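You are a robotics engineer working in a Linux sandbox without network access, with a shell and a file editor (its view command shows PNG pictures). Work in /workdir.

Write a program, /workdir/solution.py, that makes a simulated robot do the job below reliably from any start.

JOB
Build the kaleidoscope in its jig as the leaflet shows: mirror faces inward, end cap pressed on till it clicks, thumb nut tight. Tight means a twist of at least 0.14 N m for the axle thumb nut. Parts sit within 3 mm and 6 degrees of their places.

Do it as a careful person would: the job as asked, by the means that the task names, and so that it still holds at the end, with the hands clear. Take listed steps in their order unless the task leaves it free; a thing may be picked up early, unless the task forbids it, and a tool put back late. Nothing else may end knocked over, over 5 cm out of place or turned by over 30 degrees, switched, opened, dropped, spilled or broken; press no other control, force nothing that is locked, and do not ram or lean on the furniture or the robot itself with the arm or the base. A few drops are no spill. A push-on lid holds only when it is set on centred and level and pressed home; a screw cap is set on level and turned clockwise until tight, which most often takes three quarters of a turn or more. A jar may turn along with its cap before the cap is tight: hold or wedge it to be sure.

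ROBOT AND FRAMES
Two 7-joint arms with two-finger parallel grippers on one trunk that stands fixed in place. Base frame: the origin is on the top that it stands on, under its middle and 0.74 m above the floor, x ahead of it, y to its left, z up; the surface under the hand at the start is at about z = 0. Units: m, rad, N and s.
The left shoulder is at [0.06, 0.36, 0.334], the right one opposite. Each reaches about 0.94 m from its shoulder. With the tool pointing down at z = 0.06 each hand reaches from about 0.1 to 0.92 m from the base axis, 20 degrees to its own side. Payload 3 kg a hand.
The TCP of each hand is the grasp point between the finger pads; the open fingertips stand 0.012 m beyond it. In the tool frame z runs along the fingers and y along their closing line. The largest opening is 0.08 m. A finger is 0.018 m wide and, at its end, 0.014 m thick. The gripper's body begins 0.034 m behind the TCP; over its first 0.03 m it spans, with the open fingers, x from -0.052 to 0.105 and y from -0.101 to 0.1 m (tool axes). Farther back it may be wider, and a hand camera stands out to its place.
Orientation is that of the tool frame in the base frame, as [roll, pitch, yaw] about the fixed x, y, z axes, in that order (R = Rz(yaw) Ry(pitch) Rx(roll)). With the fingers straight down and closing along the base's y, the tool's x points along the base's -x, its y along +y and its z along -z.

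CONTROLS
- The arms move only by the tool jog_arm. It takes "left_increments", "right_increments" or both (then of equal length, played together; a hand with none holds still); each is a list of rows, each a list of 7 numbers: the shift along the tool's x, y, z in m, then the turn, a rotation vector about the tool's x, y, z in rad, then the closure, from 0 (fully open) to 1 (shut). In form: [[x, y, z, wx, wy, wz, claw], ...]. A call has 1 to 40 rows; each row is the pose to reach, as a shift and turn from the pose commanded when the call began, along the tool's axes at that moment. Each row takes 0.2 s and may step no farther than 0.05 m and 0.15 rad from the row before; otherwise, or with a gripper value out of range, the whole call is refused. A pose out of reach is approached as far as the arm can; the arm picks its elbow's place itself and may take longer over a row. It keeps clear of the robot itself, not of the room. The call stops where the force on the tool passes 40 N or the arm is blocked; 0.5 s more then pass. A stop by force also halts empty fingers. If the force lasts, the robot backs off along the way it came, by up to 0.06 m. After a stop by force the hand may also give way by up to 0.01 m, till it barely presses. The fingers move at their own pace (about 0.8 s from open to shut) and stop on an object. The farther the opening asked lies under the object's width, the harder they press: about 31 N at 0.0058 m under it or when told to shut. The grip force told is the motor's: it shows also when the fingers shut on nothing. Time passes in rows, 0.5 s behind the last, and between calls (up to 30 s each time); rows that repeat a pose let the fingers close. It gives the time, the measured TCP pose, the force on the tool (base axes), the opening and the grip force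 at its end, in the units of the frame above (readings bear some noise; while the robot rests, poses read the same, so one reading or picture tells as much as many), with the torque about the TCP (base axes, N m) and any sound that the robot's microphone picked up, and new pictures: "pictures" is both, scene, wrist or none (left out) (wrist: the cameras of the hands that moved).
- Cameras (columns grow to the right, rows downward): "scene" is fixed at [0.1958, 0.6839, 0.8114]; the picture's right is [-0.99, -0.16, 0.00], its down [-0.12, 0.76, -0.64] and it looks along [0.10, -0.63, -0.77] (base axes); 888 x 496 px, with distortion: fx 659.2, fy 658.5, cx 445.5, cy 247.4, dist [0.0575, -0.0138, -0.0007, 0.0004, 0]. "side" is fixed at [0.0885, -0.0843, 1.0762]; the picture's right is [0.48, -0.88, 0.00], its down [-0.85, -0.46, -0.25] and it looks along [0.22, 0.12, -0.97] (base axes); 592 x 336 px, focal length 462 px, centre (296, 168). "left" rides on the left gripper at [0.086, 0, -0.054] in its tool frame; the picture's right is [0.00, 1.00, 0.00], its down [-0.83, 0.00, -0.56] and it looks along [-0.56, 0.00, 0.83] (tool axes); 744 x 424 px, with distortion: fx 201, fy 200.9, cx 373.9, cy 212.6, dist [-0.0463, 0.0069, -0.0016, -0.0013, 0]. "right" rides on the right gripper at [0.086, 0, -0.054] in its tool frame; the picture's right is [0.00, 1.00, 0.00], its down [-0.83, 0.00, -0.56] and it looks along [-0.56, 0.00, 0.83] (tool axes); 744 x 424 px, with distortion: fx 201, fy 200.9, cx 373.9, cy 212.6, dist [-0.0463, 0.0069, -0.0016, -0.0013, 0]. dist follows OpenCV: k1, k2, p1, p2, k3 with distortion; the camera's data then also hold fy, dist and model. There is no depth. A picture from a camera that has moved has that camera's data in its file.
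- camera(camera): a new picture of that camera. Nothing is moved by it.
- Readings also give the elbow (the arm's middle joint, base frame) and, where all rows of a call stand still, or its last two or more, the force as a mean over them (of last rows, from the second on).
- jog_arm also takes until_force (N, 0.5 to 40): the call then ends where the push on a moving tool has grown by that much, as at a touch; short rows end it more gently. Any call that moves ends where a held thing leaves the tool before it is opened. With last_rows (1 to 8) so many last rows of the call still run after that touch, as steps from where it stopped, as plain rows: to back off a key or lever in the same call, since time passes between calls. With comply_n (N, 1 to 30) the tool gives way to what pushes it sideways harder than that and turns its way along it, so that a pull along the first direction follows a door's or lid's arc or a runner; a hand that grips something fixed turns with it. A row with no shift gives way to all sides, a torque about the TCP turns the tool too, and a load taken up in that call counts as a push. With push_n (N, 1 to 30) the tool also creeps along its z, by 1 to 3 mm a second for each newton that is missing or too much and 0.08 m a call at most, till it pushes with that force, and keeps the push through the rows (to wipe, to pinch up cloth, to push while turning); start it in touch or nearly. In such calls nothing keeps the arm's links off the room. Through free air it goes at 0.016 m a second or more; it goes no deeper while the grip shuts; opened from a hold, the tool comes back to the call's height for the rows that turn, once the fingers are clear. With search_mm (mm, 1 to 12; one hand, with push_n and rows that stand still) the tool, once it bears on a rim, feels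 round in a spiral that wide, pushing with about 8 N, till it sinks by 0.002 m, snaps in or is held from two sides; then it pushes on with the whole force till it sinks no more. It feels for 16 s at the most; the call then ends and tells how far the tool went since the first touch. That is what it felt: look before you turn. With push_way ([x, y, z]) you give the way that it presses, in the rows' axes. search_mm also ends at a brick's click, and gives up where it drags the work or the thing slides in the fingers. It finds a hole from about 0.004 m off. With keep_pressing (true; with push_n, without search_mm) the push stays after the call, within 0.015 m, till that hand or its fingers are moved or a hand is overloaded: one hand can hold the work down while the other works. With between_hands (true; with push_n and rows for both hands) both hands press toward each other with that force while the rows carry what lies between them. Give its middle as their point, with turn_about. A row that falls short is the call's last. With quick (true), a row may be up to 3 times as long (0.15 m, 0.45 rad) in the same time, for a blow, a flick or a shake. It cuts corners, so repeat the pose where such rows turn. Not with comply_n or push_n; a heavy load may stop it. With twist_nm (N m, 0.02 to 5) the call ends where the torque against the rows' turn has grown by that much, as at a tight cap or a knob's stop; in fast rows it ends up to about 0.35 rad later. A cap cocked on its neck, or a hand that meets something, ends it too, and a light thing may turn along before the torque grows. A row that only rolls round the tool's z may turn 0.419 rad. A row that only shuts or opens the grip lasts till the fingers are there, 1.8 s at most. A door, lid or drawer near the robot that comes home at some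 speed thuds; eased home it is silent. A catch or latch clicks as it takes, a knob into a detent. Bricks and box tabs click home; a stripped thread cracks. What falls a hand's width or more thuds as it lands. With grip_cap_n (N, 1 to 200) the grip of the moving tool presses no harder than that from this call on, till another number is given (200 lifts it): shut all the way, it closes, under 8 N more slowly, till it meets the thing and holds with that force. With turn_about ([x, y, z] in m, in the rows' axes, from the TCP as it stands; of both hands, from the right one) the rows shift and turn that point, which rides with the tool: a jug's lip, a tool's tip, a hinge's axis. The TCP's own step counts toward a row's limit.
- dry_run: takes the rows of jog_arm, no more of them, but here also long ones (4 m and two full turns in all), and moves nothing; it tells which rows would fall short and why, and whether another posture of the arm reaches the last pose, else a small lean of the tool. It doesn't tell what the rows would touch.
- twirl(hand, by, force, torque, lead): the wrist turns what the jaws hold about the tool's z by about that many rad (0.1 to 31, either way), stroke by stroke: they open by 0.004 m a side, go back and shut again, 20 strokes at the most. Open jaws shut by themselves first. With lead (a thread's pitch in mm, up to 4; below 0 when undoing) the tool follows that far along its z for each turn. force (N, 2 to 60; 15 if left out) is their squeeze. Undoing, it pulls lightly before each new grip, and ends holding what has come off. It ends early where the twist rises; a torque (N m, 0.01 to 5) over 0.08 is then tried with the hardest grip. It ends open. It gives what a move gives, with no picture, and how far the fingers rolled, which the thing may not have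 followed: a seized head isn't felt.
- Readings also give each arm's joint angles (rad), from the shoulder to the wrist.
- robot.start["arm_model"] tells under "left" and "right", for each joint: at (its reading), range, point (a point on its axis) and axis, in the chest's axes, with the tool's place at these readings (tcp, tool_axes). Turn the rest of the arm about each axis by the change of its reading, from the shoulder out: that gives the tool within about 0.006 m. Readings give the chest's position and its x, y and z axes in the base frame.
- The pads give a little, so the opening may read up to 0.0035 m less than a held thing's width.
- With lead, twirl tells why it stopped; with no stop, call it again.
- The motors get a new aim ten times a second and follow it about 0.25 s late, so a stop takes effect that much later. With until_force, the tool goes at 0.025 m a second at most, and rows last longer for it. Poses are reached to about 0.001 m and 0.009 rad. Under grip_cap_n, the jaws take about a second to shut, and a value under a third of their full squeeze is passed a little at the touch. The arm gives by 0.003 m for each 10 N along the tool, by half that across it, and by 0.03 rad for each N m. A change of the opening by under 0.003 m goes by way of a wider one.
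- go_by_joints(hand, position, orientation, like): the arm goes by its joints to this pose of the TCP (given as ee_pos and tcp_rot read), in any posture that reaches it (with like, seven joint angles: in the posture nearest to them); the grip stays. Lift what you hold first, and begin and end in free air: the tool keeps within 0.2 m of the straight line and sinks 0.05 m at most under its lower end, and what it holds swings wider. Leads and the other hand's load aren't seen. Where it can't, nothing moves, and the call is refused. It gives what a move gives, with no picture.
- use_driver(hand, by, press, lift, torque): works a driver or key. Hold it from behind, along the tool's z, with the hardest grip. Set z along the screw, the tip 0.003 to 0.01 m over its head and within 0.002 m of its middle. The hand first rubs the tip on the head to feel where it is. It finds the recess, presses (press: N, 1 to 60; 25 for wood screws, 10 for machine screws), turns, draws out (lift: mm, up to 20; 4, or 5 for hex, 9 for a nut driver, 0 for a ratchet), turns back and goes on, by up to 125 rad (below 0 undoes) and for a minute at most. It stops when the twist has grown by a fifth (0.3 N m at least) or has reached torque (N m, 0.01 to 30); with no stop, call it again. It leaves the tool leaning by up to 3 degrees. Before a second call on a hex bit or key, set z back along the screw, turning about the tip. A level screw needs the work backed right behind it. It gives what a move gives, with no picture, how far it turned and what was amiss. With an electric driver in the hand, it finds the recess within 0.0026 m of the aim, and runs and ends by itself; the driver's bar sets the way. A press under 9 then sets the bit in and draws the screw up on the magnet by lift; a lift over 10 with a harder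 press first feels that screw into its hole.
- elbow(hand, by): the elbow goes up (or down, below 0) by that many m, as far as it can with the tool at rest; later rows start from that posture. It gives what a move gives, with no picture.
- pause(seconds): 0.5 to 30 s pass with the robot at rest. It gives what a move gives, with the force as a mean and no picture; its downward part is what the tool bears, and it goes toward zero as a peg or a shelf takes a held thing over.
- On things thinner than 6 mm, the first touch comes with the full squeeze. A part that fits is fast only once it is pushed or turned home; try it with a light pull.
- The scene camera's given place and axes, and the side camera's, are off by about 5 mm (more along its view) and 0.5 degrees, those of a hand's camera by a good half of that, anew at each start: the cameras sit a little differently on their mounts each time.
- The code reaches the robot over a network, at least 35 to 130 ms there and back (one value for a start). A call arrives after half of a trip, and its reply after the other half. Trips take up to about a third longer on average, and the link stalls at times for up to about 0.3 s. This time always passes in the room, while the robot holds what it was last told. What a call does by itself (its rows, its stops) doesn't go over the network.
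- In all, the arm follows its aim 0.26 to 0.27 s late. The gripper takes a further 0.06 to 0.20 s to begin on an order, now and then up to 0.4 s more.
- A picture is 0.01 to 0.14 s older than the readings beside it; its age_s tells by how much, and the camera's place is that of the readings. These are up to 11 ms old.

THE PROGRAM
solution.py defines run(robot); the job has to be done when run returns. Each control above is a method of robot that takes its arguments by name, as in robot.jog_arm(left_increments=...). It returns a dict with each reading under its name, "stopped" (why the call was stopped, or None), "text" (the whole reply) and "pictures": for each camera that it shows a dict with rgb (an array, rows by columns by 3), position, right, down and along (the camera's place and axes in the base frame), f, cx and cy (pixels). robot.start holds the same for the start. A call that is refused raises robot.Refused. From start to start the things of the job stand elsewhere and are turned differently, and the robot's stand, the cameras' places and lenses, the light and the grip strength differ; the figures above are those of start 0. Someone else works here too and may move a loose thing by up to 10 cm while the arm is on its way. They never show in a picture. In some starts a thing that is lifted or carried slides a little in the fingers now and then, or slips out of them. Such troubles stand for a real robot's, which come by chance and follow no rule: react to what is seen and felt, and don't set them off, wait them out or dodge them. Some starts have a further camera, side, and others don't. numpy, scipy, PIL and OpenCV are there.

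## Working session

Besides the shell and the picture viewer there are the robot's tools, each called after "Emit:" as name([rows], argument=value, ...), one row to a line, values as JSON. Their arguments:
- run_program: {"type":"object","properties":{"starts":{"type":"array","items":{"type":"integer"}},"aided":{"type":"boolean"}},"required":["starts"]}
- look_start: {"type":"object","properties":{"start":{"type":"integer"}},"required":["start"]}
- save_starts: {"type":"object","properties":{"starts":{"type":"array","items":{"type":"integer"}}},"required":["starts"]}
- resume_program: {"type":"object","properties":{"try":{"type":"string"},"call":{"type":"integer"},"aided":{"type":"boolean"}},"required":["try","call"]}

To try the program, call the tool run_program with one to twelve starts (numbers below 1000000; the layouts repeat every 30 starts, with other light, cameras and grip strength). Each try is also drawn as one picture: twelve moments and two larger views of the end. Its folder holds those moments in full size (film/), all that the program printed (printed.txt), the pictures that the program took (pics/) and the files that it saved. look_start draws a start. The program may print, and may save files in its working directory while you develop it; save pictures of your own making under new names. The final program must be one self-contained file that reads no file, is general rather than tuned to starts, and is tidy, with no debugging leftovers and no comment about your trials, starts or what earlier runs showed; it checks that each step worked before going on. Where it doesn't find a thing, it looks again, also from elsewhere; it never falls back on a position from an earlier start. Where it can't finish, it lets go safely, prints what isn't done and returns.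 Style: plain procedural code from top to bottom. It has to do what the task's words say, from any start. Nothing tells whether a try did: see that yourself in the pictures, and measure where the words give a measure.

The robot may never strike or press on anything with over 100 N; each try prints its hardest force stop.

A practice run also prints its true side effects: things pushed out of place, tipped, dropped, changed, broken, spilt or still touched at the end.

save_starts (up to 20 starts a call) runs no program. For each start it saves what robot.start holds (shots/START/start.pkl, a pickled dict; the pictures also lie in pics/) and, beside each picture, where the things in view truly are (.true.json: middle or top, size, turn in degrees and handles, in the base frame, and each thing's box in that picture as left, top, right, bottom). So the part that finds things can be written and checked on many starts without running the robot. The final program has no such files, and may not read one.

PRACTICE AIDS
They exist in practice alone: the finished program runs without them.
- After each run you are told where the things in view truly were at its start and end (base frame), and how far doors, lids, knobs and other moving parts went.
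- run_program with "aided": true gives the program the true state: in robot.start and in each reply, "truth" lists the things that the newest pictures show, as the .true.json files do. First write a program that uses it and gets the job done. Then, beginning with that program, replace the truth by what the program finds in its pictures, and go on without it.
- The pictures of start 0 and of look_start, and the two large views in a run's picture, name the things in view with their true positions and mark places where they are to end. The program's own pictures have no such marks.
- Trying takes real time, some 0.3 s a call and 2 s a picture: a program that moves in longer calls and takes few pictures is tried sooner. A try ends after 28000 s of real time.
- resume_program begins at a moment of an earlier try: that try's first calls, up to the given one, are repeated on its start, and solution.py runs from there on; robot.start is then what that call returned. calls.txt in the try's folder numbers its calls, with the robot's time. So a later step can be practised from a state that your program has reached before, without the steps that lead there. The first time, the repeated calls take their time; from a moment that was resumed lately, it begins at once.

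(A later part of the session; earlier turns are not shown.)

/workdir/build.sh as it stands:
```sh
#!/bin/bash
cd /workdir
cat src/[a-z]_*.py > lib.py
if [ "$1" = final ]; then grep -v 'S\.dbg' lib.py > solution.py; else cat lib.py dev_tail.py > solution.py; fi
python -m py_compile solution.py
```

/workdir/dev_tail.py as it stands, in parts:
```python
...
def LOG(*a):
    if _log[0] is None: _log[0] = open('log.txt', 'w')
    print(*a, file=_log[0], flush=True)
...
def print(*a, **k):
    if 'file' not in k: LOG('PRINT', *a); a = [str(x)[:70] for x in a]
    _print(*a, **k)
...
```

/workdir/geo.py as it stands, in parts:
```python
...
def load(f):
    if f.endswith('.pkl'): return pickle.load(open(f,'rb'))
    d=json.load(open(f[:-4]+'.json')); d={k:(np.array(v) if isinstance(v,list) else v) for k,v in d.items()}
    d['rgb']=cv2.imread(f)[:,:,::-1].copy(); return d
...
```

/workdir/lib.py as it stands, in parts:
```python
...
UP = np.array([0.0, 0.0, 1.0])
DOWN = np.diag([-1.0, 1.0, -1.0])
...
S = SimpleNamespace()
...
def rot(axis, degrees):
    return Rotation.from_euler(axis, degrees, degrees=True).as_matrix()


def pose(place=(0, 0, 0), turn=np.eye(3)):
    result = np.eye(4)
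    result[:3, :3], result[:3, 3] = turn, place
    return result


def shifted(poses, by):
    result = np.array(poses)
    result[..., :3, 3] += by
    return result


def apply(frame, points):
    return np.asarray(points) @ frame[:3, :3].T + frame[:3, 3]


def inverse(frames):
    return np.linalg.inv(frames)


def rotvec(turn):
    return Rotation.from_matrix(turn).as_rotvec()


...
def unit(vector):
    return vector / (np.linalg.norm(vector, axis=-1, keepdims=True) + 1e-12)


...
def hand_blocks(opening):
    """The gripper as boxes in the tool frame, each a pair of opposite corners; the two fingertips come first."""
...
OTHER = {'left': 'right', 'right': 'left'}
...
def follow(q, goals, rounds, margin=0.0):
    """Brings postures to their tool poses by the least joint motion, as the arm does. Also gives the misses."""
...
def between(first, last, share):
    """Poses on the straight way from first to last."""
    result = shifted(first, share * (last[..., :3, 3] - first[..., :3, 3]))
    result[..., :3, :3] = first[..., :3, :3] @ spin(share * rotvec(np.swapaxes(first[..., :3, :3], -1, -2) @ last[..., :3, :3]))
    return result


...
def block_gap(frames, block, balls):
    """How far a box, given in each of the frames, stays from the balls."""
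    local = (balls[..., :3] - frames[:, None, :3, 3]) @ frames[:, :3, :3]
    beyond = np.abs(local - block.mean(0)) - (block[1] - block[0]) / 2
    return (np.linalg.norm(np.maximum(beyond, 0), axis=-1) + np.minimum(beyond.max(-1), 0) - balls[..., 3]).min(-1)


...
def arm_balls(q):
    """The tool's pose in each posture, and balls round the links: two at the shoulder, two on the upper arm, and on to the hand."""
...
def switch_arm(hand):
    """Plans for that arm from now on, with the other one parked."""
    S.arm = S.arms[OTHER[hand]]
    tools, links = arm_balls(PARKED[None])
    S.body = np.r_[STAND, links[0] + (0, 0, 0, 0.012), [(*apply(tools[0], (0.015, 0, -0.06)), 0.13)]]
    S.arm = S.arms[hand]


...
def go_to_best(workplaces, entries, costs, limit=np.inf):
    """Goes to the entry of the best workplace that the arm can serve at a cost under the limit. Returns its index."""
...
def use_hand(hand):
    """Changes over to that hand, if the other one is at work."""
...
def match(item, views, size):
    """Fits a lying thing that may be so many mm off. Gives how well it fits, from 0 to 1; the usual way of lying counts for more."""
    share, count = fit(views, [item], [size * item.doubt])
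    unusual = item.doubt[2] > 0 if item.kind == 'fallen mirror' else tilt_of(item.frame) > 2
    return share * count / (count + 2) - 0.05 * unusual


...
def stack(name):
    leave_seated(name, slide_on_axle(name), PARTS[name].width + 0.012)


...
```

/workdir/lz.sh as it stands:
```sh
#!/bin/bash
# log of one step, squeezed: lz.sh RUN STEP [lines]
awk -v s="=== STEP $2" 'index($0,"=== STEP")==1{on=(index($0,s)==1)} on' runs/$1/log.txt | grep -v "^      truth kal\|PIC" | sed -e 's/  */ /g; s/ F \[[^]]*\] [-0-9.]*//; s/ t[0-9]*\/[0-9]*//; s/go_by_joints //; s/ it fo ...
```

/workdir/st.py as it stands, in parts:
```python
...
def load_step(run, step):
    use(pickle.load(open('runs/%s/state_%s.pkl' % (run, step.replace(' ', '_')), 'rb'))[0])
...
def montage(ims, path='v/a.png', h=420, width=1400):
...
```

View /workdir/runs/040_start33/film.png

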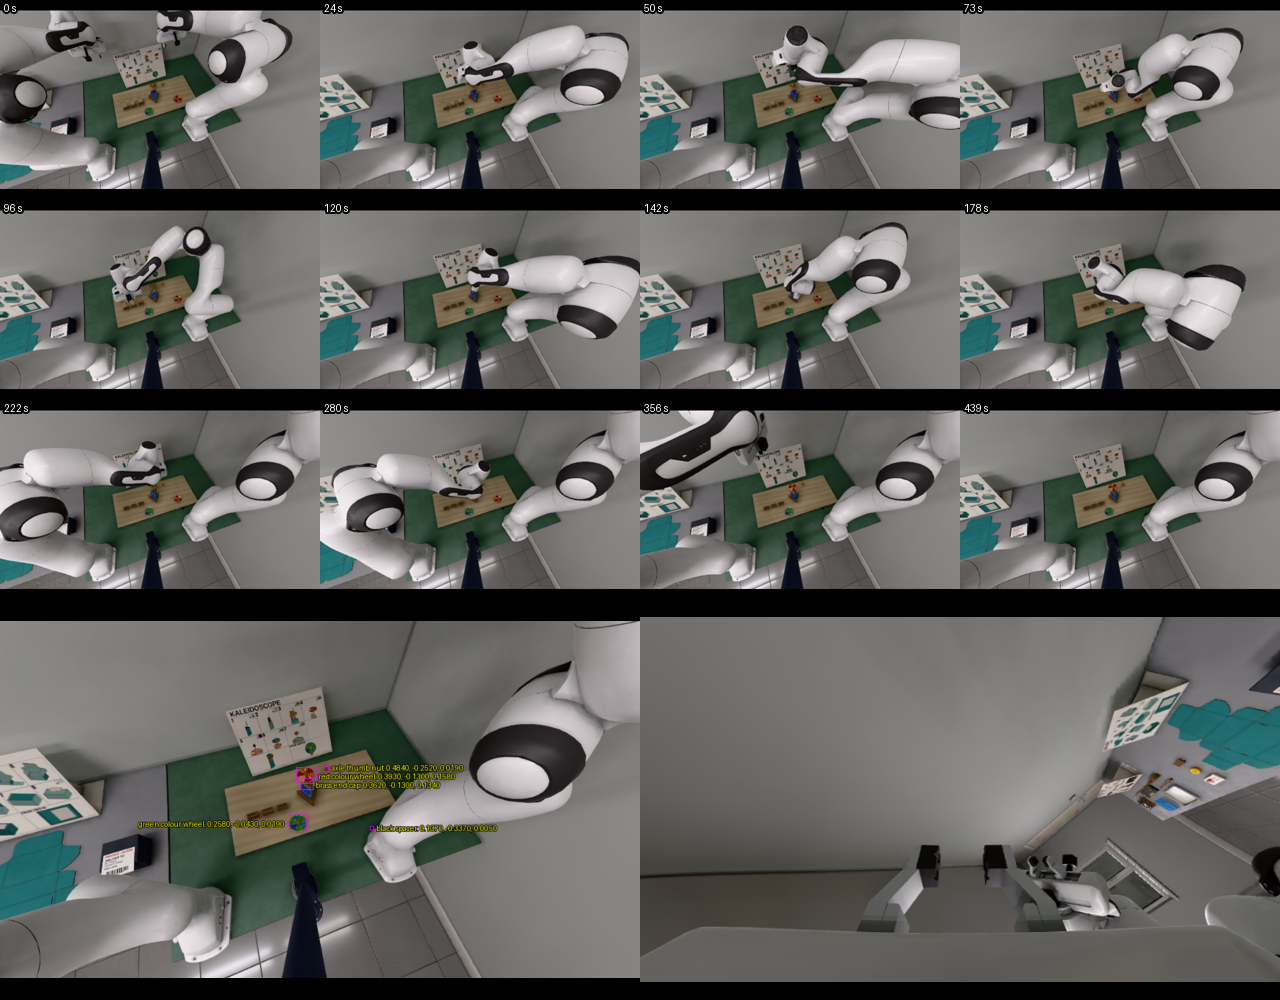

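```bash
cd /workdir && cat > c1.py <<'EOF'
from st import *
import re,glob
load_step('040_start33','cap')
rows=[]
for f in sorted(glob.glob('runs/0[34]*_start*/log.txt')):
    if int(f[5:8])<37: continue
    for l in open(f):
        m=re.match(r"\s+\d+ (jog|go_|twi|pau)([LR]) t\S+ \[([^\]]*)\] \[([^\]]*)\] w([\d.]+)",l)
        if m:
            rows.append((f[5:-8],m[2],np.array(m[3].split(),float),np.array(m[4].split(),float),float(m[5]),"robot's body" in l))
pickle.dump(rows,open('rows.pkl','wb'))
print(len(rows),sum(r[5] for r in rows))
def gaps(q,w):
    tools,links=arm_balls(q)
    own=np.linalg.norm(S.body[:,:2]-S.arm.point[0,:2],axis=1)<.1
    out=[]
    for b in range(len(S.body)):
        g=[np.linalg.norm(links[:,i,:3]-S.body[b,:3],axis=1)-links[:,i,3]-S.body[b,3] for i in range(links.shape[1])]
        g+=[block_gap(tools,bl,S.body[b:b+1]) for bl in hand_blocks(w)]
        out.append(g)
    return np.array(out).transpose(2,0,1)
for r in rows:
    if r[5]:
        switch_arm('left' if r[1]=='L' else 'right')
        g=gaps(r[3][None],r[4]/1000)[0]; g[:,:4]=9
        o=np.dstack(np.unravel_index(np.argsort(g,axis=None),g.shape))[0][:4]
        print(r[0],r[1],r[2],r[3],' '.join('b%d/l%d:%.0f'%(b,l,g[b,l]*1000) for b,l in o))
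switch_arm('left'); print(np.c_[np.arange(len(S.body)),S.body][[*range(16),*range(36,len(S.body))]])
EOF
python c1.py
```

```text
4857 22
039_start3 L [ 205.8 -325.9   92.1] [ 0.84  0.91  0.62  1.51 -0.41  0.92 -1.61] b5/l9:22 b4/l9:28 b36/l9:28 b2/l20:39
040_start33 L [ 208.4 -305.8   84.9] [ 0.96  0.79  0.46  1.64 -0.46  0.82 -1.35] b36/l9:20 b5/l11:25 b4/l12:26 b4/l9:29
040_start33 L [ 210.8 -296.1   84.6] [ 0.57  1.12  1.05  1.58 -1.1   1.18 -1.21] b5/l11:13 b4/l12:17 b4/l11:27 b37/l11:27
040_start33 L [ 210.9 -296.    84.4] [ 0.56  1.12  1.05  1.58 -1.1   1.18 -1.21] b5/l11:19 b4/l12:24 b37/l11:32 b4/l11:33
040_start33 R [ 195.3 -332.8   75.5] [-0.59  0.39  0.84  2.78  2.71 -0.48  0.68] b2/l20:36 b1/l20:42 b3/l20:46 b12/l15:51
040_start41 L [ 232.7 -246.6   96.9] [ 1.16  0.58  0.13  1.9  -0.12  0.67 -2.62] b4/l19:43 b3/l19:45 b2/l18:46 b3/l18:48
040_start45 L [ 261.7 -385.8  101.8] [ 0.8   0.99  0.63  1.45 -0.67  0.6  -3.15] b4/l19:30 b3/l19:36 b2/l18:37 b3/l18:38
040_start45 R [ 155.6 -508.3   86.6] [-0.81  0.17  0.29  2.85  2.52 -0.4   0.05] b2/l19:24 b3/l19:27 b2/l18:27 b1/l18:27
040_start45 R [ 173.1 -440.    68.5] [ 0.3   0.38 -1.03  2.86 -2.52 -0.41 -0.92] b2/l20:31 b1/l20:34 b3/l20:43 b4/l20:52
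040_start45 R [ 155.  -505.3   82. ] [-1.27  0.24  0.83  2.9   2.26 -0.46  0.41] b2/l19:25 b1/l18:27 b3/l19:30 b2/l18:30
040_start48 L [ 212.4 -333.6   48.9] [ 0.79  1.07  0.74  1.45 -0.82  0.95 -1.23] b4/l9:23 b4/l11:28 b4/l12:28 b5/l11:31
040_start48 L [ 212.5 -333.5   48.7] [ 0.79  1.07  0.74  1.45 -0.82  0.95 -1.23] b4/l9:23 b4/l11:28 b4/l12:28 b5/l11:31
040_start48 L [ 212.9 -334.    60.4] [ 0.78  1.05  0.75  1.46 -0.81  0.96 -1.24] b4/l9:24 b4/l12:28 b5/l11:31 b4/l11:32
040_start48 L [ 212.6 -333.6  108.1] [ 0.69  1.04  0.91  1.46 -0.88  1.09 -0.96] b5/l9:25 b37/l11:27 b36/l9:28 b5/l11:28
040_start60 L [ 252.1 -286.9  103.3] [ 0.68  1.16  1.01  1.29 -0.95  1.52 -2.31] b5/l9:26 b3/l19:27 b2/l19:31 b4/l19:36
040_start60 L [ 252.  -286.9  103.3] [ 0.68  1.16  1.01  1.29 -0.95  1.52 -2.31] b5/l9:26 b3/l19:27 b2/l19:31 b4/l19:36
040_start60 L [ 256.3 -286.7  104.6] [ 0.71  1.1   0.93  1.29 -0.87  1.48 -2.84] b5/l9:27 b4/l19:34 b3/l19:37 b2/l18:41
040_start60 L [ 243.3 -298.5   83.4] [ 0.71  1.22  1.01  1.23 -0.97  1.51 -3.36] b5/l9:21 b3/l19:26 b4/l9:27 b2/l19:33
040_start66 L [ 257.7 -316.2  115.2] [ 0.7   0.97  0.81  1.46 -0.79  1.11  0.28] b4/l19:27 b3/l19:35 b3/l18:35 b2/l18:37
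040_start66 L [ 257.8 -316.2  115.2] [ 0.7   0.96  0.81  1.46 -0.79  1.11  0.28] b4/l19:26 b3/l19:36 b3/l18:36 b2/l18:39
040_start70 L [ 188.6 -268.4   69.1] [ 1.04  0.69  0.35  1.83 -0.36  0.68 -0.5 ] b4/l12:26 b5/l11:26 b36/l9:34 b1/l20:34
040_start70 L [ 188.3 -268.5   80.6] [ 1.03  0.67  0.36  1.84 -0.35  0.69 -0.5 ] b4/l12:28 b5/l11:28 b36/l9:32 b2/l20:37
[[ 0.    0.06 -0.36  0.02  0.08]
 [ 1.    0.06 -0.36  0.08  0.07]
 [ 2.    0.06 -0.36  0.13  0.06]
 [ 3.    0.06 -0.36  0.18  0.06]
 [ 4.    0.06 -0.36  0.26  0.08]
 [ 5.    0.06 -0.36  0.33  0.08]
 [ 6.    0.06  0.36  0.02  0.08]
 [ 7.    0.06  0.36  0.08  0.07]
 [ 8.    0.06  0.36  0.13  0.06]
 [ 9.    0.06  0.36  0.18  0.06]
 [10.    0.06  0.36  0.26  0.08]
 [11.    0.06  0.36  0.33  0.08]
 [12.    0.06 -0.31  0.02  0.08]
 [13.    0.06  0.31  0.02  0.08]
 [14.    0.02  0.    0.04  0.08]
 [15.    0.01  0.    0.12  0.06]
 [36.    0.02 -0.3   0.33  0.07]
 [37.    0.1  -0.42  0.33  0.07]
 [38.    0.01 -0.39  0.46  0.07]
 [39.   -0.01 -0.4   0.54  0.07]
 [40.   -0.01 -0.34  0.66  0.07]
 [41.    0.05 -0.43  0.66  0.07]
 [42.    0.01 -0.39  0.77  0.07]
 [43.    0.06 -0.36  0.84  0.07]
 [44.    0.07 -0.27  0.91  0.05]
 [45.    0.14 -0.22  1.    0.07]
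 [46.    0.18 -0.29  1.    0.07]
 [47.    0.17 -0.3   1.1   0.06]
 [48.    0.21 -0.27  1.09  0.06]
 [49.    0.26 -0.24  1.07  0.06]
 [50.    0.32 -0.21  1.05  0.13]]
```

```bash
cd /workdir && ./lz.sh 040_start33 spacer 90 190; python - <<'EOF'
import pickle,glob
last=None
for f in sorted(glob.glob('/workdir/runs/040_start33/p*.pkl')):
    p=pickle.load(open(f,'rb'))
    for t in p['truth'] or []:
        if 'spacer' in t['name'] and t['centre']!=last: last=t['centre']; print(f[-8:],p['state']['reply']['t'],t['centre'],t['tilt'])
EOF
```

```text
=== STEP spacer after call 211
> pick spacer
 effort spacer left 2.80
 effort spacer right 6.66
 212 jogL [ 392.1 -128.4 214.2] [ 0.82 0.27 0.16 2.04 -0.06 0.83 0.69] w26.4 {'head pan, tilt': [-0.335, 1.087]} 
 213 go_L [ 392. -129.5 264.4] [ 0.81 0.2 0.17 2. -0.04 0.94 0.68] w26.4 {'head pan, tilt': [-0.335, 1.087]} 
 214 go_L [ 310.7 -236.7 171.2] [ 0.88 0.52 0.34 1.81 -0.27 0.87 -0.4 ] w26.4 {'head pan, tilt': [-0.335, 1.087]} 
 - REFUSED left [ 192.12 -312.9 73.5 ] [ 1. 0.82 0.44 1.62 -0.45 0.8 -1.51]
 215 go_L [ 274. -265.7 138.1] [ 0.92 0.62 0.38 1.74 -0.33 0.86 -0.77] w26.4 {'head pan, tilt': [-0.335, 1.087]} 
 216 go_L [ 234.2 -291.6 105.1] [ 0.95 0.72 0.41 1.68 -0.39 0.83 -1.14] w26.4 {'head pan, tilt': [-0.335, 1.087]} 
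 - REFUSED left [ 192.12 -312.9 73.5 ] [ 1. 0.82 0.44 1.62 -0.45 0.8 -1.51]
 217 go_L [ 220.8 -298.8 94.8] [ 0.96 0.76 0.43 1.66 -0.43 0.83 -1.25] w26.4 {'head pan, tilt': [-0.335, 1.087]} 
 - REFUSED left [ 206.46 -306.22 84.14] [ 0.99 0.79 0.42 1.64 -0.43 0.81 -1.39]
 218 jogL [ 208.4 -305.8 84.8] [ 0.96 0.79 0.46 1.64 -0.46 0.82 -1.35] w26.4 u8 {'head pan, tilt': [-0.335, 1.087]} 
 - REFUSED left [ 192.12 -312.9 73.5 ] [ 1. 0.82 0.44 1.62 -0.45 0.8 -1.51]
 219 jogL [ 208.4 -305.8 84.9] [ 0.96 0.79 0.46 1.64 -0.46 0.82 -1.35] w26.4 u8 {'left hand out of reach, approached as far as the arm can': "row 1 (row 1: the arm would meet the robot's bod
PRINT spacer: the arm fell short in a straight move
> get_clear
 220 jogL [ 208.4 -305.8 84.9] [ 0.96 0.79 0.46 1.64 -0.46 0.82 -1.35] w26.4 {'head pan, tilt': [-0.335, 1.087]} 
> pick spacer
 effort spacer left 2.95
 effort spacer right 6.66
 221 jogL [ 208.4 -305.8 84.9] [ 0.96 0.79 0.46 1.64 -0.46 0.82 -1.35] w26.4 {'head pan, tilt': [-0.335, 1.087]} 
 222 go_L [ 208.4 -305.2 134.6] [ 0.93 0.71 0.5 1.65 -0.42 0.89 -1.37] w26.4 {'head pan, tilt': [-0.335, 1.087]} 
 223 go_L [ 208.5 -305.7 184.6] [ 0.91 0.64 0.53 1.64 -0.38 0.98 -1.4 ] w26.4 {'head pan, tilt': [-0.335, 1.087]} 
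 224 go_L [ 208.4 -305.2 245.6] [ 0.89 0.56 0.56 1.6 -0.34 1.09 -1.42] w26.4 {'head pan, tilt': [-0.335, 1.087]} 
 225 go_L [ 207.9 -306. 325.5] [ 0.89 0.49 0.6 1.49 -0.29 1.25 -1.45] w26.4 {'head pan, tilt': [-0.335, 1.087]} 
 226 go_L [350.9 18.7 544.2] [ 0.68 -0.35 0.16 1.9 0. 1.55 -1.32] w26.4 {'head pan, tilt': [-0.335, 1.087]} 
 227 go_L [ 347.5 -170.3 249.7] [ 0.61 0.47 0.67 1.73 -0.63 1.38 -1.25] w26.4 {'head pan, tilt': [-0.335, 1.087]} 
 - REFUSED left [ 192.12 -312.9 73.5 ] [ 0.52 1.3 1.2 1.55 -1.27 1.22 -1.18]
 228 go_L [ 300. -222.3 165.9] [ 0.57 0.75 0.85 1.67 -0.84 1.33 -1.22] w26.4 {'head pan, tilt': [-0.335, 1.087]} 
 229 go_L [ 243.1 -269.7 106.2] [ 0.53 1.04 1.05 1.61 -1.09 1.29 -1.19] w26.4 {'head pan, tilt': [-0.335, 1.087]} 
 - REFUSED left [ 192.12 -312.9 73.5 ] [ 0.52 1.3 1.2 1.55 -1.27 1.22 -1.18]
 230 go_L [ 224.1 -283.8 93.1] [ 0.55 1.08 1.05 1.59 -1.09 1.23 -1.2 ] w26.4 {'head pan, tilt': [-0.335, 1.087]} 
 - REFUSED left [ 207.13 -298.84 81.95] [ 0.52 1.21 1.14 1.57 -1.2 1.24 -1.19]
 231 jogL [ 210.8 -296.1 84.6] [ 0.57 1.12 1.05 1.58 -1.1 1.18 -1.21] w26.4 u8 {'left hand out of reach, approached as far as the arm can': "row 3 (row 3: the arm would meet the robot's body
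 - REFUSED left [ 192.12 -312.9 73.5 ] [ 0.52 1.3 1.2 1.55 -1.27 1.22 -1.18]
 232 jogL [ 210.9 -296. 84.4] [ 0.56 1.12 1.05 1.58 -1.1 1.18 -1.21] w26.4 u8 {'left hand out of reach, approached as far as the arm can': "row 1 (row 1: the arm would meet the robot's body;
PRINT spacer: the arm fell short in a straight move
> get_clear
 233 jogL [ 210.9 -296. 84.4] [ 0.56 1.12 1.05 1.58 -1.1 1.18 -1.21] w26.4 {'head pan, tilt': [-0.335, 1.087]} 
> pick spacer
 effort spacer left 5.79
 effort spacer right 6.66
> park
 234 go_L [ 511.9 -211.5 500.7] [ 0.56 0.36 0.52 1.33 -0.55 1.15 -1.01] w26.4 {'head pan, tilt': [-0.335, 1.087]} 
 235 go_L [ 365.6 173.8 1043.7] [ 0.53 -0.4 0.01 1.1 0.02 1.1 -0.81] w26.4 {'head pan, tilt': [-0.335, 1.087]} 
 236 jogR [ 365.8 -172.5 1042.7] [ 0.53 -0.4 0.01 1.1 0.02 1.1 -0.81] w26.3 {'head pan, tilt': [-0.335, 1.087]} 
 237 go_R [622. -47.5 743.9] [ 0.17 -0.14 0.27 1.66 0.92 0.57 -0.32] w26.3 {'head pan, tilt': [-0.335, 1.087]} 
 238 go_R [ 642.8 -233.6 275.4] [-0.17 0.12 0.51 2.22 1.83 0.06 0.16] w26.3 {'head pan, tilt': [-0.335, 1.087]} 
 - REFUSED right [ 193.83 -333.9 75.85] [-0.58 0.38 0.82 2.78 2.72 -0.48 0.66]
 239 go_R [ 525.8 -297.5 148. ] [-0.33 0.2 0.63 2.42 2.08 -0.12 0.39] w26.3 {'head pan, tilt': [-0.335, 1.087]} 
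 240 go_R [ 364.5 -331.3 76.2] [-0.5 0.29 0.78 2.61 2.36 -0.3 0.57] w26.3 {'head pan, tilt': [-0.335, 1.087]} 
 - REFUSED right [ 193.83 -333.9 75.85] [-0.58 0.38 0.82 2.78 2.72 -0.48 0.66]
 241 go_R [ 306.8 -335.6 67.9] [-0.54 0.33 0.81 2.67 2.48 -0.36 0.6 ] w26.3 {'head pan, tilt': [-0.335, 1.087]} 
 242 go_R [ 249.2 -335.9 68. ] [-0.57 0.35 0.83 2.73 2.59 -0.42 0.64] w26.3 {'head pan, tilt': [-0.335, 1.087]} 
 - REFUSED right [ 193.83 -333.9 75.85] [-0.58 0.38 0.82 2.78 2.72 -0.48 0.66]
 243 jogR [ 195.3 -332.7 76.6] [-0.6 0.38 0.84 2.78 2.71 -0.48 0.67] w26.3 u8 {'head pan, tilt': [-0.335, 1.087]} 
 fit spacer 0.87 34 moved [-1.06 0.15 0. 0. 0. 0. ] at [ 191.06 -333.75 0. ] 
 best_pose 0.83 tilt 0
 246 jogR [ 195.3 -332.8 75.5] [-0.59 0.39 0.84 2.78 2.71 -0.48 0.68] w26.3 u4 {'right hand out of reach, approached as far as the arm can': "row 1 (row 1: the arm would meet the robot's bod
PRINT spacer: the arm fell short in a straight move
> get_clear
 247 jogR [ 195.3 -332.8 75.6] [-0.59 0.39 0.84 2.78 2.71 -0.48 0.68] w26.3 {'head pan, tilt': [-0.335, 1.087]} 
> pick spacer
 effort spacer right 6.25
 effort spacer left 5.92
 248 jogR [ 195.3 -332.8 75.6] [-0.59 0.39 0.84 2.78 2.71 -0.48 0.68] w26.3 {'head pan, tilt': [-0.335, 1.087]} 
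 - REFUSED right [ 192.77 -333.75 75.85] [-0.58 0.37 0.82 2.79 2.73 -0.48 0.66]
 249 jogR [ 195.3 -332.8 75.6] [-0.59 0.39 0.84 2.78 2.71 -0.48 0.68] w26.3 u8 {'head pan, tilt': [-0.335, 1.087]} 
 fit spacer 0.94 33 moved [ 0.01 -0.12 0. 0. 0. 0. ] at [ 191.08 -333.87 0. ] 
 best_pose 0.89 tilt 0
 252 jogR [ 196.2 -333.5 43.1] [-0.43 0.48 0.69 2.76 2.58 -0.4 0.82] w26.3 u4 {'head pan, tilt': [-0.335, 1.087]} 
 fit spacer 0.29 31 moved [1.21 0.24 0. 0. 0. 0. ] at [ 192.28 -333.62 0. ] 
 find spacer False 0.28 4 
PRINT spacer: the spacer does not lie as it did
> get_clear
 255 jogR [ 196.1 -333.6 43.2] [-0.43 0.48 0.69 2.76 2.58 -0.4 0.82] w26.3 {'head pan, tilt': [-0.335, 1.087]} 
> pick spacer
> locate spacer
 256 go_R [ 196.3 -332.6 93.8] [-0.7 0.33 0.93 2.78 2.79 -0.53 0.59] w26.3 {'head pan, tilt': [-0.335, 1.087]} 
 257 go_R [ 449.3 -300.8 104.1] [-0.46 0.11 0.73 2.69 1.75 0.12 0.19] w26.3 {'head pan, tilt': [-0.335, 1.087]} 
 258 go_R [ 449. -188.7 193.6] [-0.15 -0.12 0.45 2.6 0.71 0.78 -0.21] w26.3 {'head pan, tilt': [-0.335, 1.087]} 
 259 go_R [ 392.1 -314.2 296.8] [ 0.18 -0.34 0.16 2.51 -0.33 1.44 -0.61] w26.3 {'head pan, tilt': [-0.335, 1.087]} 
 260 go_R [ 391.5 -314.3 246.2] [ 0.17 -0.26 0.17 2.57 -0.35 1.31 -0.55] w26.3 {'head pan, tilt': [-0.335, 1.087]} 
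 find spacer True 0.86 8 (array([ 137.6 , -336.99, 0. ]), 0)
 effort spacer right inf
 effort spacer left inf
 263 jogR [ 391.6 -314.2 246.6] [ 0.17 -0.26 0.17 2.57 -0.35 1.31 -0.55] w26.3 {'head pan, tilt': [-0.335, 1.087]} 
PRINT spacer: the arm cannot get there
p001.pkl 5.8 [0.191, -0.334, 0.005] 0
p040.pkl 403.2 [0.137, -0.337, 0.005] 0
```

```bash
cd /workdir && grep -rl dry_run --include=*.py . | head; cat > x_dry.py <<'EOF'
def _dry(rows):
    t=time.time(); r=S.robot.r.dry_run(**{S.arm.hand+'_increments':[[*x,S.closure] for x in rows]})
    return r,time.time()-t
def _row(goal):
    m=inverse(S.aim)@goal; return np.r_[m[:3,3],rotvec(m[:3,:3])].tolist()
def _exp(_):
    use_hand('right')
    T=pose((.33,-.36,.15),rot('z',0)@rot('y',20)@DOWN)
    go_to_best(T[None],T[None],[0])
    for k in range(3):
        r,t=_dry([_row(shifted(T,(-.008*i,0,-.03*k))) for i in range(1,30)])
        LOG('DRY',t,{a:b for a,b in r.items() if a!='truth'})
    r,t=_dry([_row(shifted(T,(-.2,0,-.1)))]); LOG('DRY',t,{a:b for a,b in r.items() if a!='truth'})
STEPS=[('survey',_exp)]
EOF
echo '{"exp":"x_dry.py"}' > dev.json; ./build.sh
```

```text
./x1.py
./runs/006_start0/solution.py
./runs/010_start0/solution.py
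```

Emit:
run_program(starts=[3], aided=true)

```text
start 3: the program ran to its end; ended at 12 s after 10 calls; force stops 0; side effects: none; picture: runs/041_start3/film.png
truly, at the start (base frame, m): mirror strip middle [0.349, 0.0, 0.077], turned -90.0 degrees; mirror strip middle [0.349, 0.065, 0.077], turned -90.0 degrees; mirror strip middle [0.349, 0.13, 0.077], turned -90.0 degrees; red colour wheel middle [0.29, -0.325, 0.019], turned 88.0 degrees; green colour wheel middle [0.258, -0.043, 0.019], turned -96.0 degrees; black spacer middle [0.191, -0.334, 0.005], turned 74.0 degrees; brass end cap middle [0.507, -0.166, 0.024], turned 43.0 degrees; axle thumb nut middle [0.484, -0.252, 0.019], turned 160.0 degrees; kaleidoscope leaflet middle [0.673, -0.111, 0.133], turned -87.0 degrees; kaleidoscope barrel middle [0.367, -0.13, 0.106], turned -90.0 degrees; kaleidoscope work board middle [0.37, -0.13, 0.021], turned -90.0 degrees
truly, at the end (base frame, m): mirror strip middle [0.349, 0.0, 0.077], turned -90.0 degrees; mirror strip middle [0.349, 0.065, 0.077], turned -90.0 degrees; mirror strip middle [0.349, 0.13, 0.077], turned -90.0 degrees; red colour wheel middle [0.29, -0.325, 0.019], turned 88.0 degrees; green colour wheel middle [0.258, -0.043, 0.019], turned -96.0 degrees; black spacer middle [0.191, -0.334, 0.005], turned 74.0 degrees; brass end cap middle [0.507, -0.166, 0.024], turned 43.0 degrees; axle thumb nut middle [0.484, -0.252, 0.019], turned 160.0 degrees
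The kaleidoscope is built.
```

```bash
cd /workdir && cut -c1-1500 runs/041_start3/log.txt
```

```text
=== STEP survey after call 0
> park
  1 go_L t2/2 [532.8 102.9 736.6] [ 0.39 -0.28  0.09  1.57  0.02  1.17 -0.2 ] w80.1 F [-0.7, 0.5, -0.6] 0.01   
  2 go_L t4/3 [ 365.2  172.5 1043.3] [ 0.5  -0.4   0.02  1.1   0.04  1.1  -0.82] w80.1 F [0.6, -0.3, 1.0] 0.02   
  3 go_R t6/5 [ 330.2 -360.   149.6] [-0.1  -0.29  0.12  2.89  0.04  0.89 -0.03] w79.8 F [-0.3, 0.8, 0.3] -0.02   
DRY 1.7740247249603271 {'stopped': None, 'text': "right hand would fall short: row 10, 11, 12, 13, 14, 15, 16, 17, 18, 19, 20, 21, 22, 23, 24, 25, 26, 27, 28, 29 (row 10: the arm would meet the robot's body; short by 0.006 m and 0.0 rad; no clear posture reaches the last pose from here)", 'right hand would fall short': "row 10, 11, 12, 13, 14, 15, 16, 17, 18, 19, 20, 21, 22, 23, 24, 25, 26, 27, 28, 29 (row 10: the arm would meet the robot's body; short by 0.006 m and 0.0 rad; no clear posture reaches the last pose from here)", 'pictures': {}}
DRY 0.7419822216033936 {'stopped': None, 'text': "right hand would fall short: row 10, 11, 12, 13, 14, 15, 16, 17, 18, 19, 20, 21, 22, 23, 24, 25, 26, 27, 28, 29 (row 10: the arm would meet the robot's body; short by 0.006 m and 0.0 rad; no clear posture reaches the last pose from here)", 'right hand would fall short': "row 10, 11, 12, 13, 14, 15, 16, 17, 18, 19, 20, 21, 22, 23, 24, 25, 26, 27, 28, 29 (row 10: the arm would meet the robot's body; short by 0.006 m and 0.0 rad; no clear posture reaches the last pose from here)", 'pictures': {}}
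DRY 0.6415307521820068 {'stopped': None, 'text': "right hand would fall short: row 11, 12, 13, 14, 15, 16, 17, 18, 19, 20, 21, 22, 23, 24, 25, 26, 27, 28, 29 (row 11: the arm would meet the robot's body; short by 0.008 m and 0.0 rad; no clear posture reaches the last pose from here)", 'right hand would fall short': "row 11, 12, 13, 14, 15, 16, 17, 18, 19, 20, 21, 22, 23, 24, 25, 26, 27, 28, 29 (row 11: the arm would meet the robot's body; short by 0.008 m and 0.0 rad; no clear posture reaches the last pose from here)", 'pictures': {}}
DRY 0.34523487091064453 {'stopped': None, 'text': "right hand would fall short: row 1 (row 1: the arm would meet the robot's body; short by 0.138 m and 0.0 rad; no clear posture reaches the last pose from here)", 'right hand would fall short': "row 1 (row 1: the arm would meet the robot's body; short by 0.138 m and 0.0 rad; no clear posture reaches the last pose from here)", 'pictures': {}}
> get_clear
  4 jogR t7/10 [ 330.2 -359.9  149.5] [-0.1  -0.29  0.12  2.89  0.04  0.89 -0.03] w79.8 F [-0.4, -0.2, -0.6] -0.03   
> park
  5 go_R t9/12 [ 573.4 -205.6  572.5] [ 0.21 -0.35  0.07  1.99  0.02  1.   -0.42] w79.8 F [-0.3, -0.7, -0.7] -0.01   
  6 go_R t12/15 [ 365.7 -172.6 1042.9] [ 0.54 -0.4   0.01  1.1   0.01  1.1  -0.8 ] w79.8 F [-0.1, -1.1, -0.5] -0.02   
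PRINT The kaleidoscope is built.
END real 15 cpu 1
```

```bash
cd /workdir && cat > x_dry.py <<'EOF'
import re
def _row(goal):
    m=inverse(S.aim)@goal; return np.r_[m[:3,3],rotvec(m[:3,:3])].tolist()
def _exp(_):
    rnd=np.random.default_rng(int(S.robot.start['right_ee_pos'][0]*1e4)); out=[]
    base=np.array([.06,-.36,0])
    for hand in ('left','right'):
        use_hand(hand)
        if hand=='left': use_hand('right'); use_hand('left')
        for yaw0 in (0,90,180,270):
            T=pose((.36,-.25,.25) if hand=='left' else (.42,-.33,.28),rot('z',yaw0)@DOWN)
            try: go_to_best(T[None],T[None],[0])
            except Setback: continue
            for k in range(110):
                b=rnd.uniform(-50,100); way=np.array([np.cos(np.radians(b)),np.sin(np.radians(b)),0])
                z=rnd.choice([.01,.03,.06,.1,.15],p=[.35,.2,.2,.15,.1]); lean=rnd.choice([0,15,30,45,60,-20]); yaw=yaw0+rnd.uniform(-60,60)
                R=rot('z',yaw)@rot('y',lean)@DOWN
                if R[:,2]@way>.2: R=rot('z',yaw)@rot('y',-lean)@DOWN
                A,B=pose(base+way*.3+z*UP,R),pose(base+way*.04+z*UP,R)
                try: r=S.robot.r.dry_run(**{hand+'_increments':[[*_row(A),.7],[*_row(B),.7]]})
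                except S.robot.Refused as e: LOG(e); continue
                out.append((hand,S.q,S.aim,A,B,r['text'],np.array(S.reply[OTHER[hand]+'_joint angles'])))
            pickle.dump(out,open('dry.pkl','wb'))
STEPS=[('survey',_exp)]
EOF
./build.sh
```

```text
(no output)
```

Emit:
run_program(starts=[3,4], aided=true)

```text
start 3: the program ran to its end; ended at 129 s after 907 calls; force stops 0; side effects: none; picture: runs/042_start3/film.png
truly, at the start (base frame, m): mirror strip middle [0.349, 0.0, 0.077], turned -90.0 degrees; mirror strip middle [0.349, 0.065, 0.077], turned -90.0 degrees; mirror strip middle [0.349, 0.13, 0.077], turned -90.0 degrees; red colour wheel middle [0.29, -0.325, 0.019], turned 88.0 degrees; green colour wheel middle [0.258, -0.043, 0.019], turned -96.0 degrees; black spacer middle [0.191, -0.334, 0.005], turned 74.0 degrees; brass end cap middle [0.507, -0.166, 0.024], turned 43.0 degrees; axle thumb nut middle [0.484, -0.252, 0.019], turned 160.0 degrees; kaleidoscope leaflet middle [0.673, -0.111, 0.133], turned -87.0 degrees; kaleidoscope barrel middle [0.367, -0.13, 0.106], turned -90.0 degrees; kaleidoscope work board middle [0.37, -0.13, 0.021], turned -90.0 degrees
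truly, at the end (base frame, m): mirror strip middle [0.349, 0.0, 0.077], turned -90.0 degrees; mirror strip middle [0.349, 0.065, 0.077], turned -90.0 degrees; mirror strip middle [0.349, 0.13, 0.077], turned -90.0 degrees; red colour wheel middle [0.29, -0.325, 0.019], turned 88.0 degrees; green colour wheel middle [0.258, -0.043, 0.019], turned -96.0 degrees; black spacer middle [0.191, -0.334, 0.005], turned 74.0 degrees; brass end cap middle [0.507, -0.166, 0.024], turned 43.0 degrees; axle thumb nut middle [0.484, -0.252, 0.019], turned 160.0 degrees
The kaleidoscope is built.

start 4: the program ran to its end; ended at 111 s after 908 calls; force stops 0; side effects: none; picture: runs/042_start4/film.png
truly, at the start (base frame, m): mirror strip middle [0.349, 0.15, 0.077], turned -90.0 degrees; mirror strip middle [0.349, 0.215, 0.077], turned -90.0 degrees; mirror strip middle [0.349, 0.28, 0.077], turned -90.0 degrees; red colour wheel middle [0.282, -0.135, 0.019], turned 48.0 degrees; green colour wheel middle [0.489, -0.104, 0.019], turned 147.0 degrees; black spacer middle [0.447, -0.317, 0.017], turned 10.0 degrees; brass end cap middle [0.416, 0.197, 0.024], turned -63.0 degrees; axle thumb nut middle [0.451, -0.017, 0.019], turned 89.0 degrees; kaleidoscope leaflet middle [0.677, 0.002, 0.133], turned -93.0 degrees; kaleidoscope barrel middle [0.367, 0.02, 0.106], turned -90.0 degrees; kaleidoscope work board middle [0.37, 0.02, 0.021], turned -90.0 degrees
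truly, at the end (base frame, m): mirror strip middle [0.349, 0.15, 0.077], turned -90.0 degrees; mirror strip middle [0.349, 0.215, 0.077], turned -90.0 degrees; mirror strip middle [0.349, 0.28, 0.077], turned -90.0 degrees; red colour wheel middle [0.282, -0.135, 0.019], turned 48.0 degrees; green colour wheel middle [0.489, -0.104, 0.019], turned 147.0 degrees; black spacer middle [0.447, -0.317, 0.017], turned 10.0 degrees; brass end cap middle [0.416, 0.197, 0.024], turned -63.0 degrees; axle thumb nut middle [0.451, -0.017, 0.019], turned 89.0 degrees
The kaleidoscope is built.
```

```bash
cd /workdir; cat > c2.py <<'EOF'
from st import *
import re
load_step('040_start33','cap')
D=[d for s in (3,4) for d in pickle.load(open('runs/042_start%d/dry.pkl'%s,'rb'))]
print(len(D)); C=Counter(re.sub(r'[\d.]+','#',d[5]) for d in D)
for k,v in C.most_common(12): print(v,k)
out=[]
for hand,q,T,A,B,text,oq in D:
    m=re.match(r"\w+ hand would fall short: row 2 \(row 2: the arm would meet the robot's body; short by ([\d.]+) m and ([\d.]+) rad",text)
    if not m or float(m[2])>.02: continue
    switch_arm(hand); E=shifted(B,float(m[1])*unit((A-B)[:3,3]))
    qq=q[None]
    for g0,g1 in ((T,A),(A,E)):
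        for s in np.linspace(0,1,12)[1:]: qq,miss=follow(qq,between(g0,g1,s),2)
    out.append((hand,E,qq[0],miss[0],oq))
pickle.dump(out,open('bound.pkl','wb')); print(Counter(o[0] for o in out))
EOF
python c2.py
```

```text
1760
435 left hand would fall short: row # (row #: the arm would meet the robot's body; short by # m and # rad; no clear posture reaches the last pose from here)
397 right hand would fall short: row # (row #: the arm would meet the robot's body; short by # m and # rad; no clear posture reaches the last pose from here)
246 left hand would fall short: row #, # (row #: the arm is stretched; short by # m and # rad; no clear posture reaches the last pose from here)
214 right hand would fall short: row # (row #: joint # at its end (# is at the shoulder); short by # m and # rad; no clear posture reaches the last pose from here)
125 right hand would fall short: row #, # (row #: the arm would meet the robot's body; short by # m and # rad; no clear posture reaches the last pose from here)
91 left hand would fall short: row #, # (row #: the arm would meet the robot's body; short by # m and # rad; no clear posture reaches the last pose from here)
68 right hand would fall short: row # (row #: joint #, # at its end (# is at the shoulder); short by # m and # rad; no clear posture reaches the last pose from here)
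66 right hand would fall short: row #, # (row #: joint #, # at its end (# is at the shoulder); short by # m and # rad; no clear posture reaches the last pose from here)
44 left hand would fall short: row # (row #: the arm would meet the other arm; short by # m and # rad; no clear posture reaches the last pose from here)
35 left hand would fall short: row #, # (row #: joint #, # at its end (# is at the shoulder); short by # m and # rad; no clear posture reaches the last pose from here)
23 left hand would fall short: row #, # (row #: joint # at its end (# is at the shoulder); short by # m and # rad; no clear posture reaches the last pose from here)
7 right hand would fall short: row #, # (row #: joint # at its end (# is at the shoulder); short by # m and # rad; no clear posture reaches the last pose from here)
Counter({'left': 435, 'right': 397})
```

```bash
cd /workdir && cat > c3.py <<'EOF'
from st import *
load_step('040_start33','cap')
O=pickle.load(open('bound.pkl','rb'))
def surf(b):
    g=[np.linspace(b[0,i],b[1,i],max(2,int((b[1,i]-b[0,i])/.008)+1)) for i in range(3)]
    P=np.stack(np.meshgrid(*g),-1).reshape(-1,3); return P[((P==b[0])|(P==b[1])).any(1)]
H=[surf(b) for b in hand_blocks(.024)]
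cols=[(0,0,255),(0,0,255),(0,128,255),(0,128,255),(0,200,0),(255,0,0),(255,0,255),(0,200,200),(128,128,0)]
ims=[]
for hand in ('right','left'):
    im=np.full((500,330,3),255,np.uint8); tops=[np.full((440,330,3),255,np.uint8) for _ in range(4)]
    for h,E,q,miss,oq in O:
        if h!=hand: continue
        for P,c in zip(H,cols):
            p=apply(E,P)-(.06,-.36,0); r=np.linalg.norm(p[:,:2],axis=1)
            x,y=(r*1400).astype(int),(470-p[:,2]*1400).astype(int); k=(x<330)&(y>=0)&(y<500); im[y[k],x[k]]=c
            for t,(lo,hi) in zip(tops,((0,.04),(.06,.1),(.12,.16),(.19,.26))):
                x,y=(60+p[:,0]*1400).astype(int),(240-p[:,1]*1400).astype(int); k=(x>=0)&(x<330)&(y>=0)&(y<440)&(p[:,2]>lo)&(p[:,2]<hi); t[y[k],x[k]]=c
    for r in (.05,.1,.15): 
        cv2.line(im,(int(r*1400),0),(int(r*1400),500),(0,0,0)); [cv2.circle(t,(60,240),int(r*1400),(0,0,0)) for t in tops]
    for z in (0,.1,.2,.3): cv2.line(im,(0,int(470-z*1400)),(330,int(470-z*1400)),(0,0,0))
    ims+=[im]+tops
montage(ims,h=400,width=1500)
EOF
python c3.py
```

```text
(no output)
```

View /workdir/v/a.png

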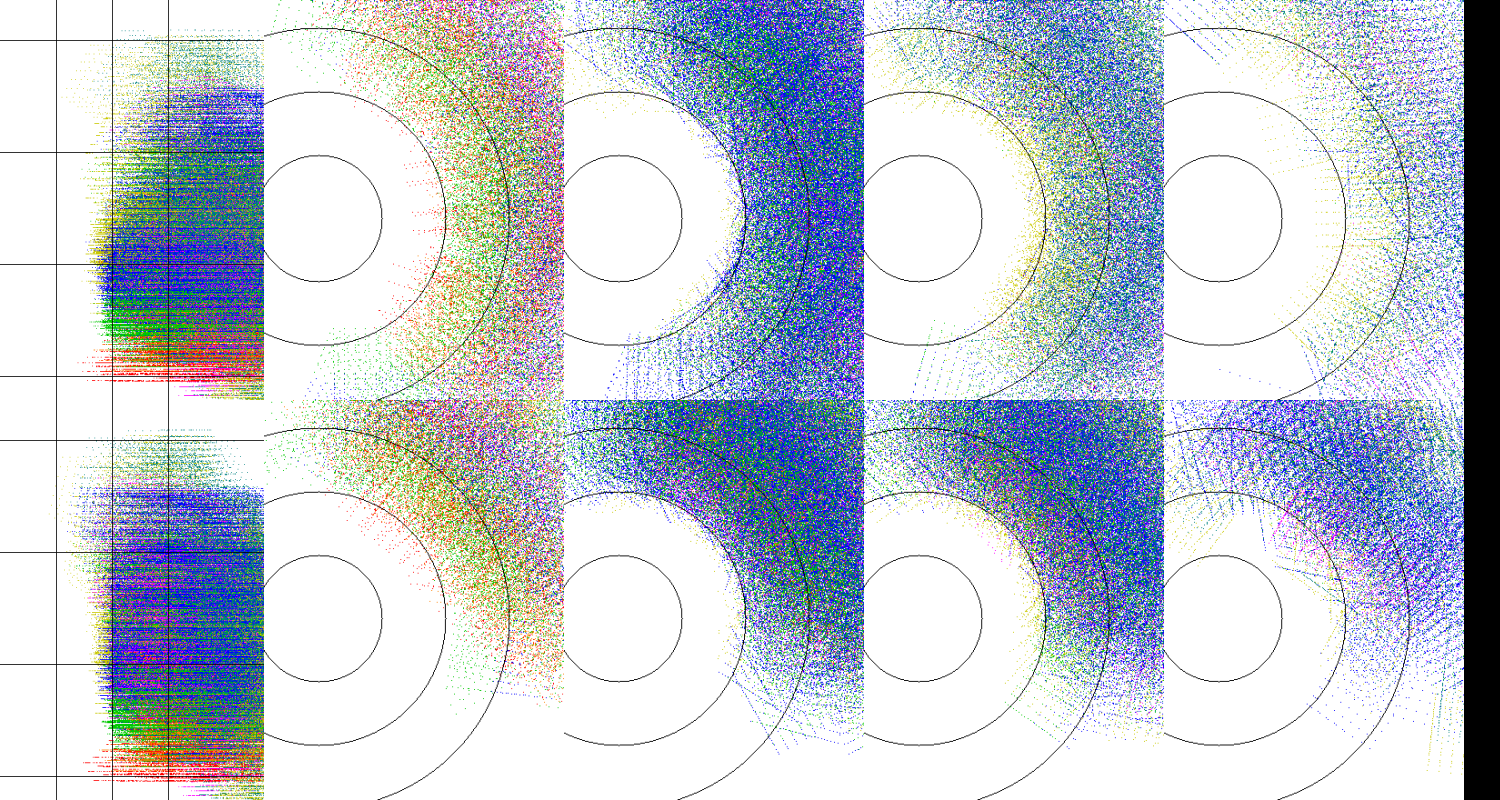

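```bash
cd /workdir && cat > c4.py <<'EOF'
from st import *
from scipy.optimize import least_squares
load_step('040_start33','cap')
O=pickle.load(open('bound.pkl','rb')); R=pickle.load(open('rows.pkl','rb'))
zs=np.array([0,.04,.08,.12,.16,.2,.24,.28,.33])
axis=np.c_[np.full(len(zs),.06),np.full(len(zs),-.36),zs,0*zs]
def table(hand,q,E=None,w=.024):
    switch_arm(hand); tools,links=arm_balls(q)
    if E is not None: links[...,:3]+=(E-tools)[:,None,:3,3]; tools=E
    out=[]
    for b in axis:
        g=[np.linalg.norm(links[:,i,:3]-b[:3],axis=1)-links[:,i,3] for i in range(7,14)]
        g+=[block_gap(tools,bl,b[None]) for bl in hand_blocks(w)]
        out.append(g)
    return np.array(out).transpose(2,0,1)
names=['l%d'%i for i in range(7,14)]+['h%d'%i for i in range(9)]
for hand in ('right','left'):
    o=[x for x in O if x[0]==hand and x[3]<.003]
    T=table(hand,np.array([x[2] for x in o]),np.array([x[1] for x in o]))
    def gap(p): return T-p[:9,None]-p[9:]
    def res(p):
        g=gap(p).min((1,2)); return np.r_[g*1000,(p[9:])*30,np.diff(p[:9])*30]
    p=least_squares(res,np.r_[np.full(9,.09),np.zeros(16)],loss='soft_l1',f_scale=2).x
    g=gap(p); a=g.reshape(len(g),-1).argmin(1)
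    print(hand,len(o),'r',p[:9]*1000,'\n ',dict(zip(names,(p[9:]*1000).round().tolist())))
    print('  pct',np.percentile(g.min((1,2))*1000,[1,5,25,50,75,90,95,99]))
    print('  z',np.bincount(a//16,minlength=9),'part',np.bincount(a%16,minlength=16))
EOF
python c4.py
```

```text
right 240 r [ 62.89  69.32  98.49  88.65 102.28  95.1   90.31 108.86  96.44] 
  {'l7': -0.0, 'l8': 4.0, 'l9': -41.0, 'l10': 29.0, 'l11': 2.0, 'l12': 0.0, 'l13': -0.0, 'h0': 15.0, 'h1': 14.0, 'h2': 0.0, 'h3': 0.0, 'h4': -0.0, 'h5': -7.0, 'h6': -4.0, 'h7': -14.0, 'h8': 4.0}
  pct [-19.91 -11.62  -3.26   0.06   3.77   8.23  14.93  91.09]
  z [  0   0 182   0  38   0   0  17   3] part [  0   3   0  17   2   0   0  35  23   0   0 112  10   5  30   3]
left 417 r [ 67.79  80.09 103.69 102.45  91.43  66.1   61.    69.63  76.81] 
  {'l7': -0.0, 'l8': -0.0, 'l9': -26.0, 'l10': -0.0, 'l11': 0.0, 'l12': -0.0, 'l13': -0.0, 'h0': 6.0, 'h1': 6.0, 'h2': -0.0, 'h3': -0.0, 'h4': -3.0, 'h5': -12.0, 'h6': -4.0, 'h7': -16.0, 'h8': -10.0}
  pct [-11.58  -6.55  -2.54   0.08   2.25   5.6    8.68  20.02]
  z [  0   0 266 135  15   0   1   0   0] part [  0   0   0   0   0   0   0  22  30   0   0 184  29  79  73   0]
```

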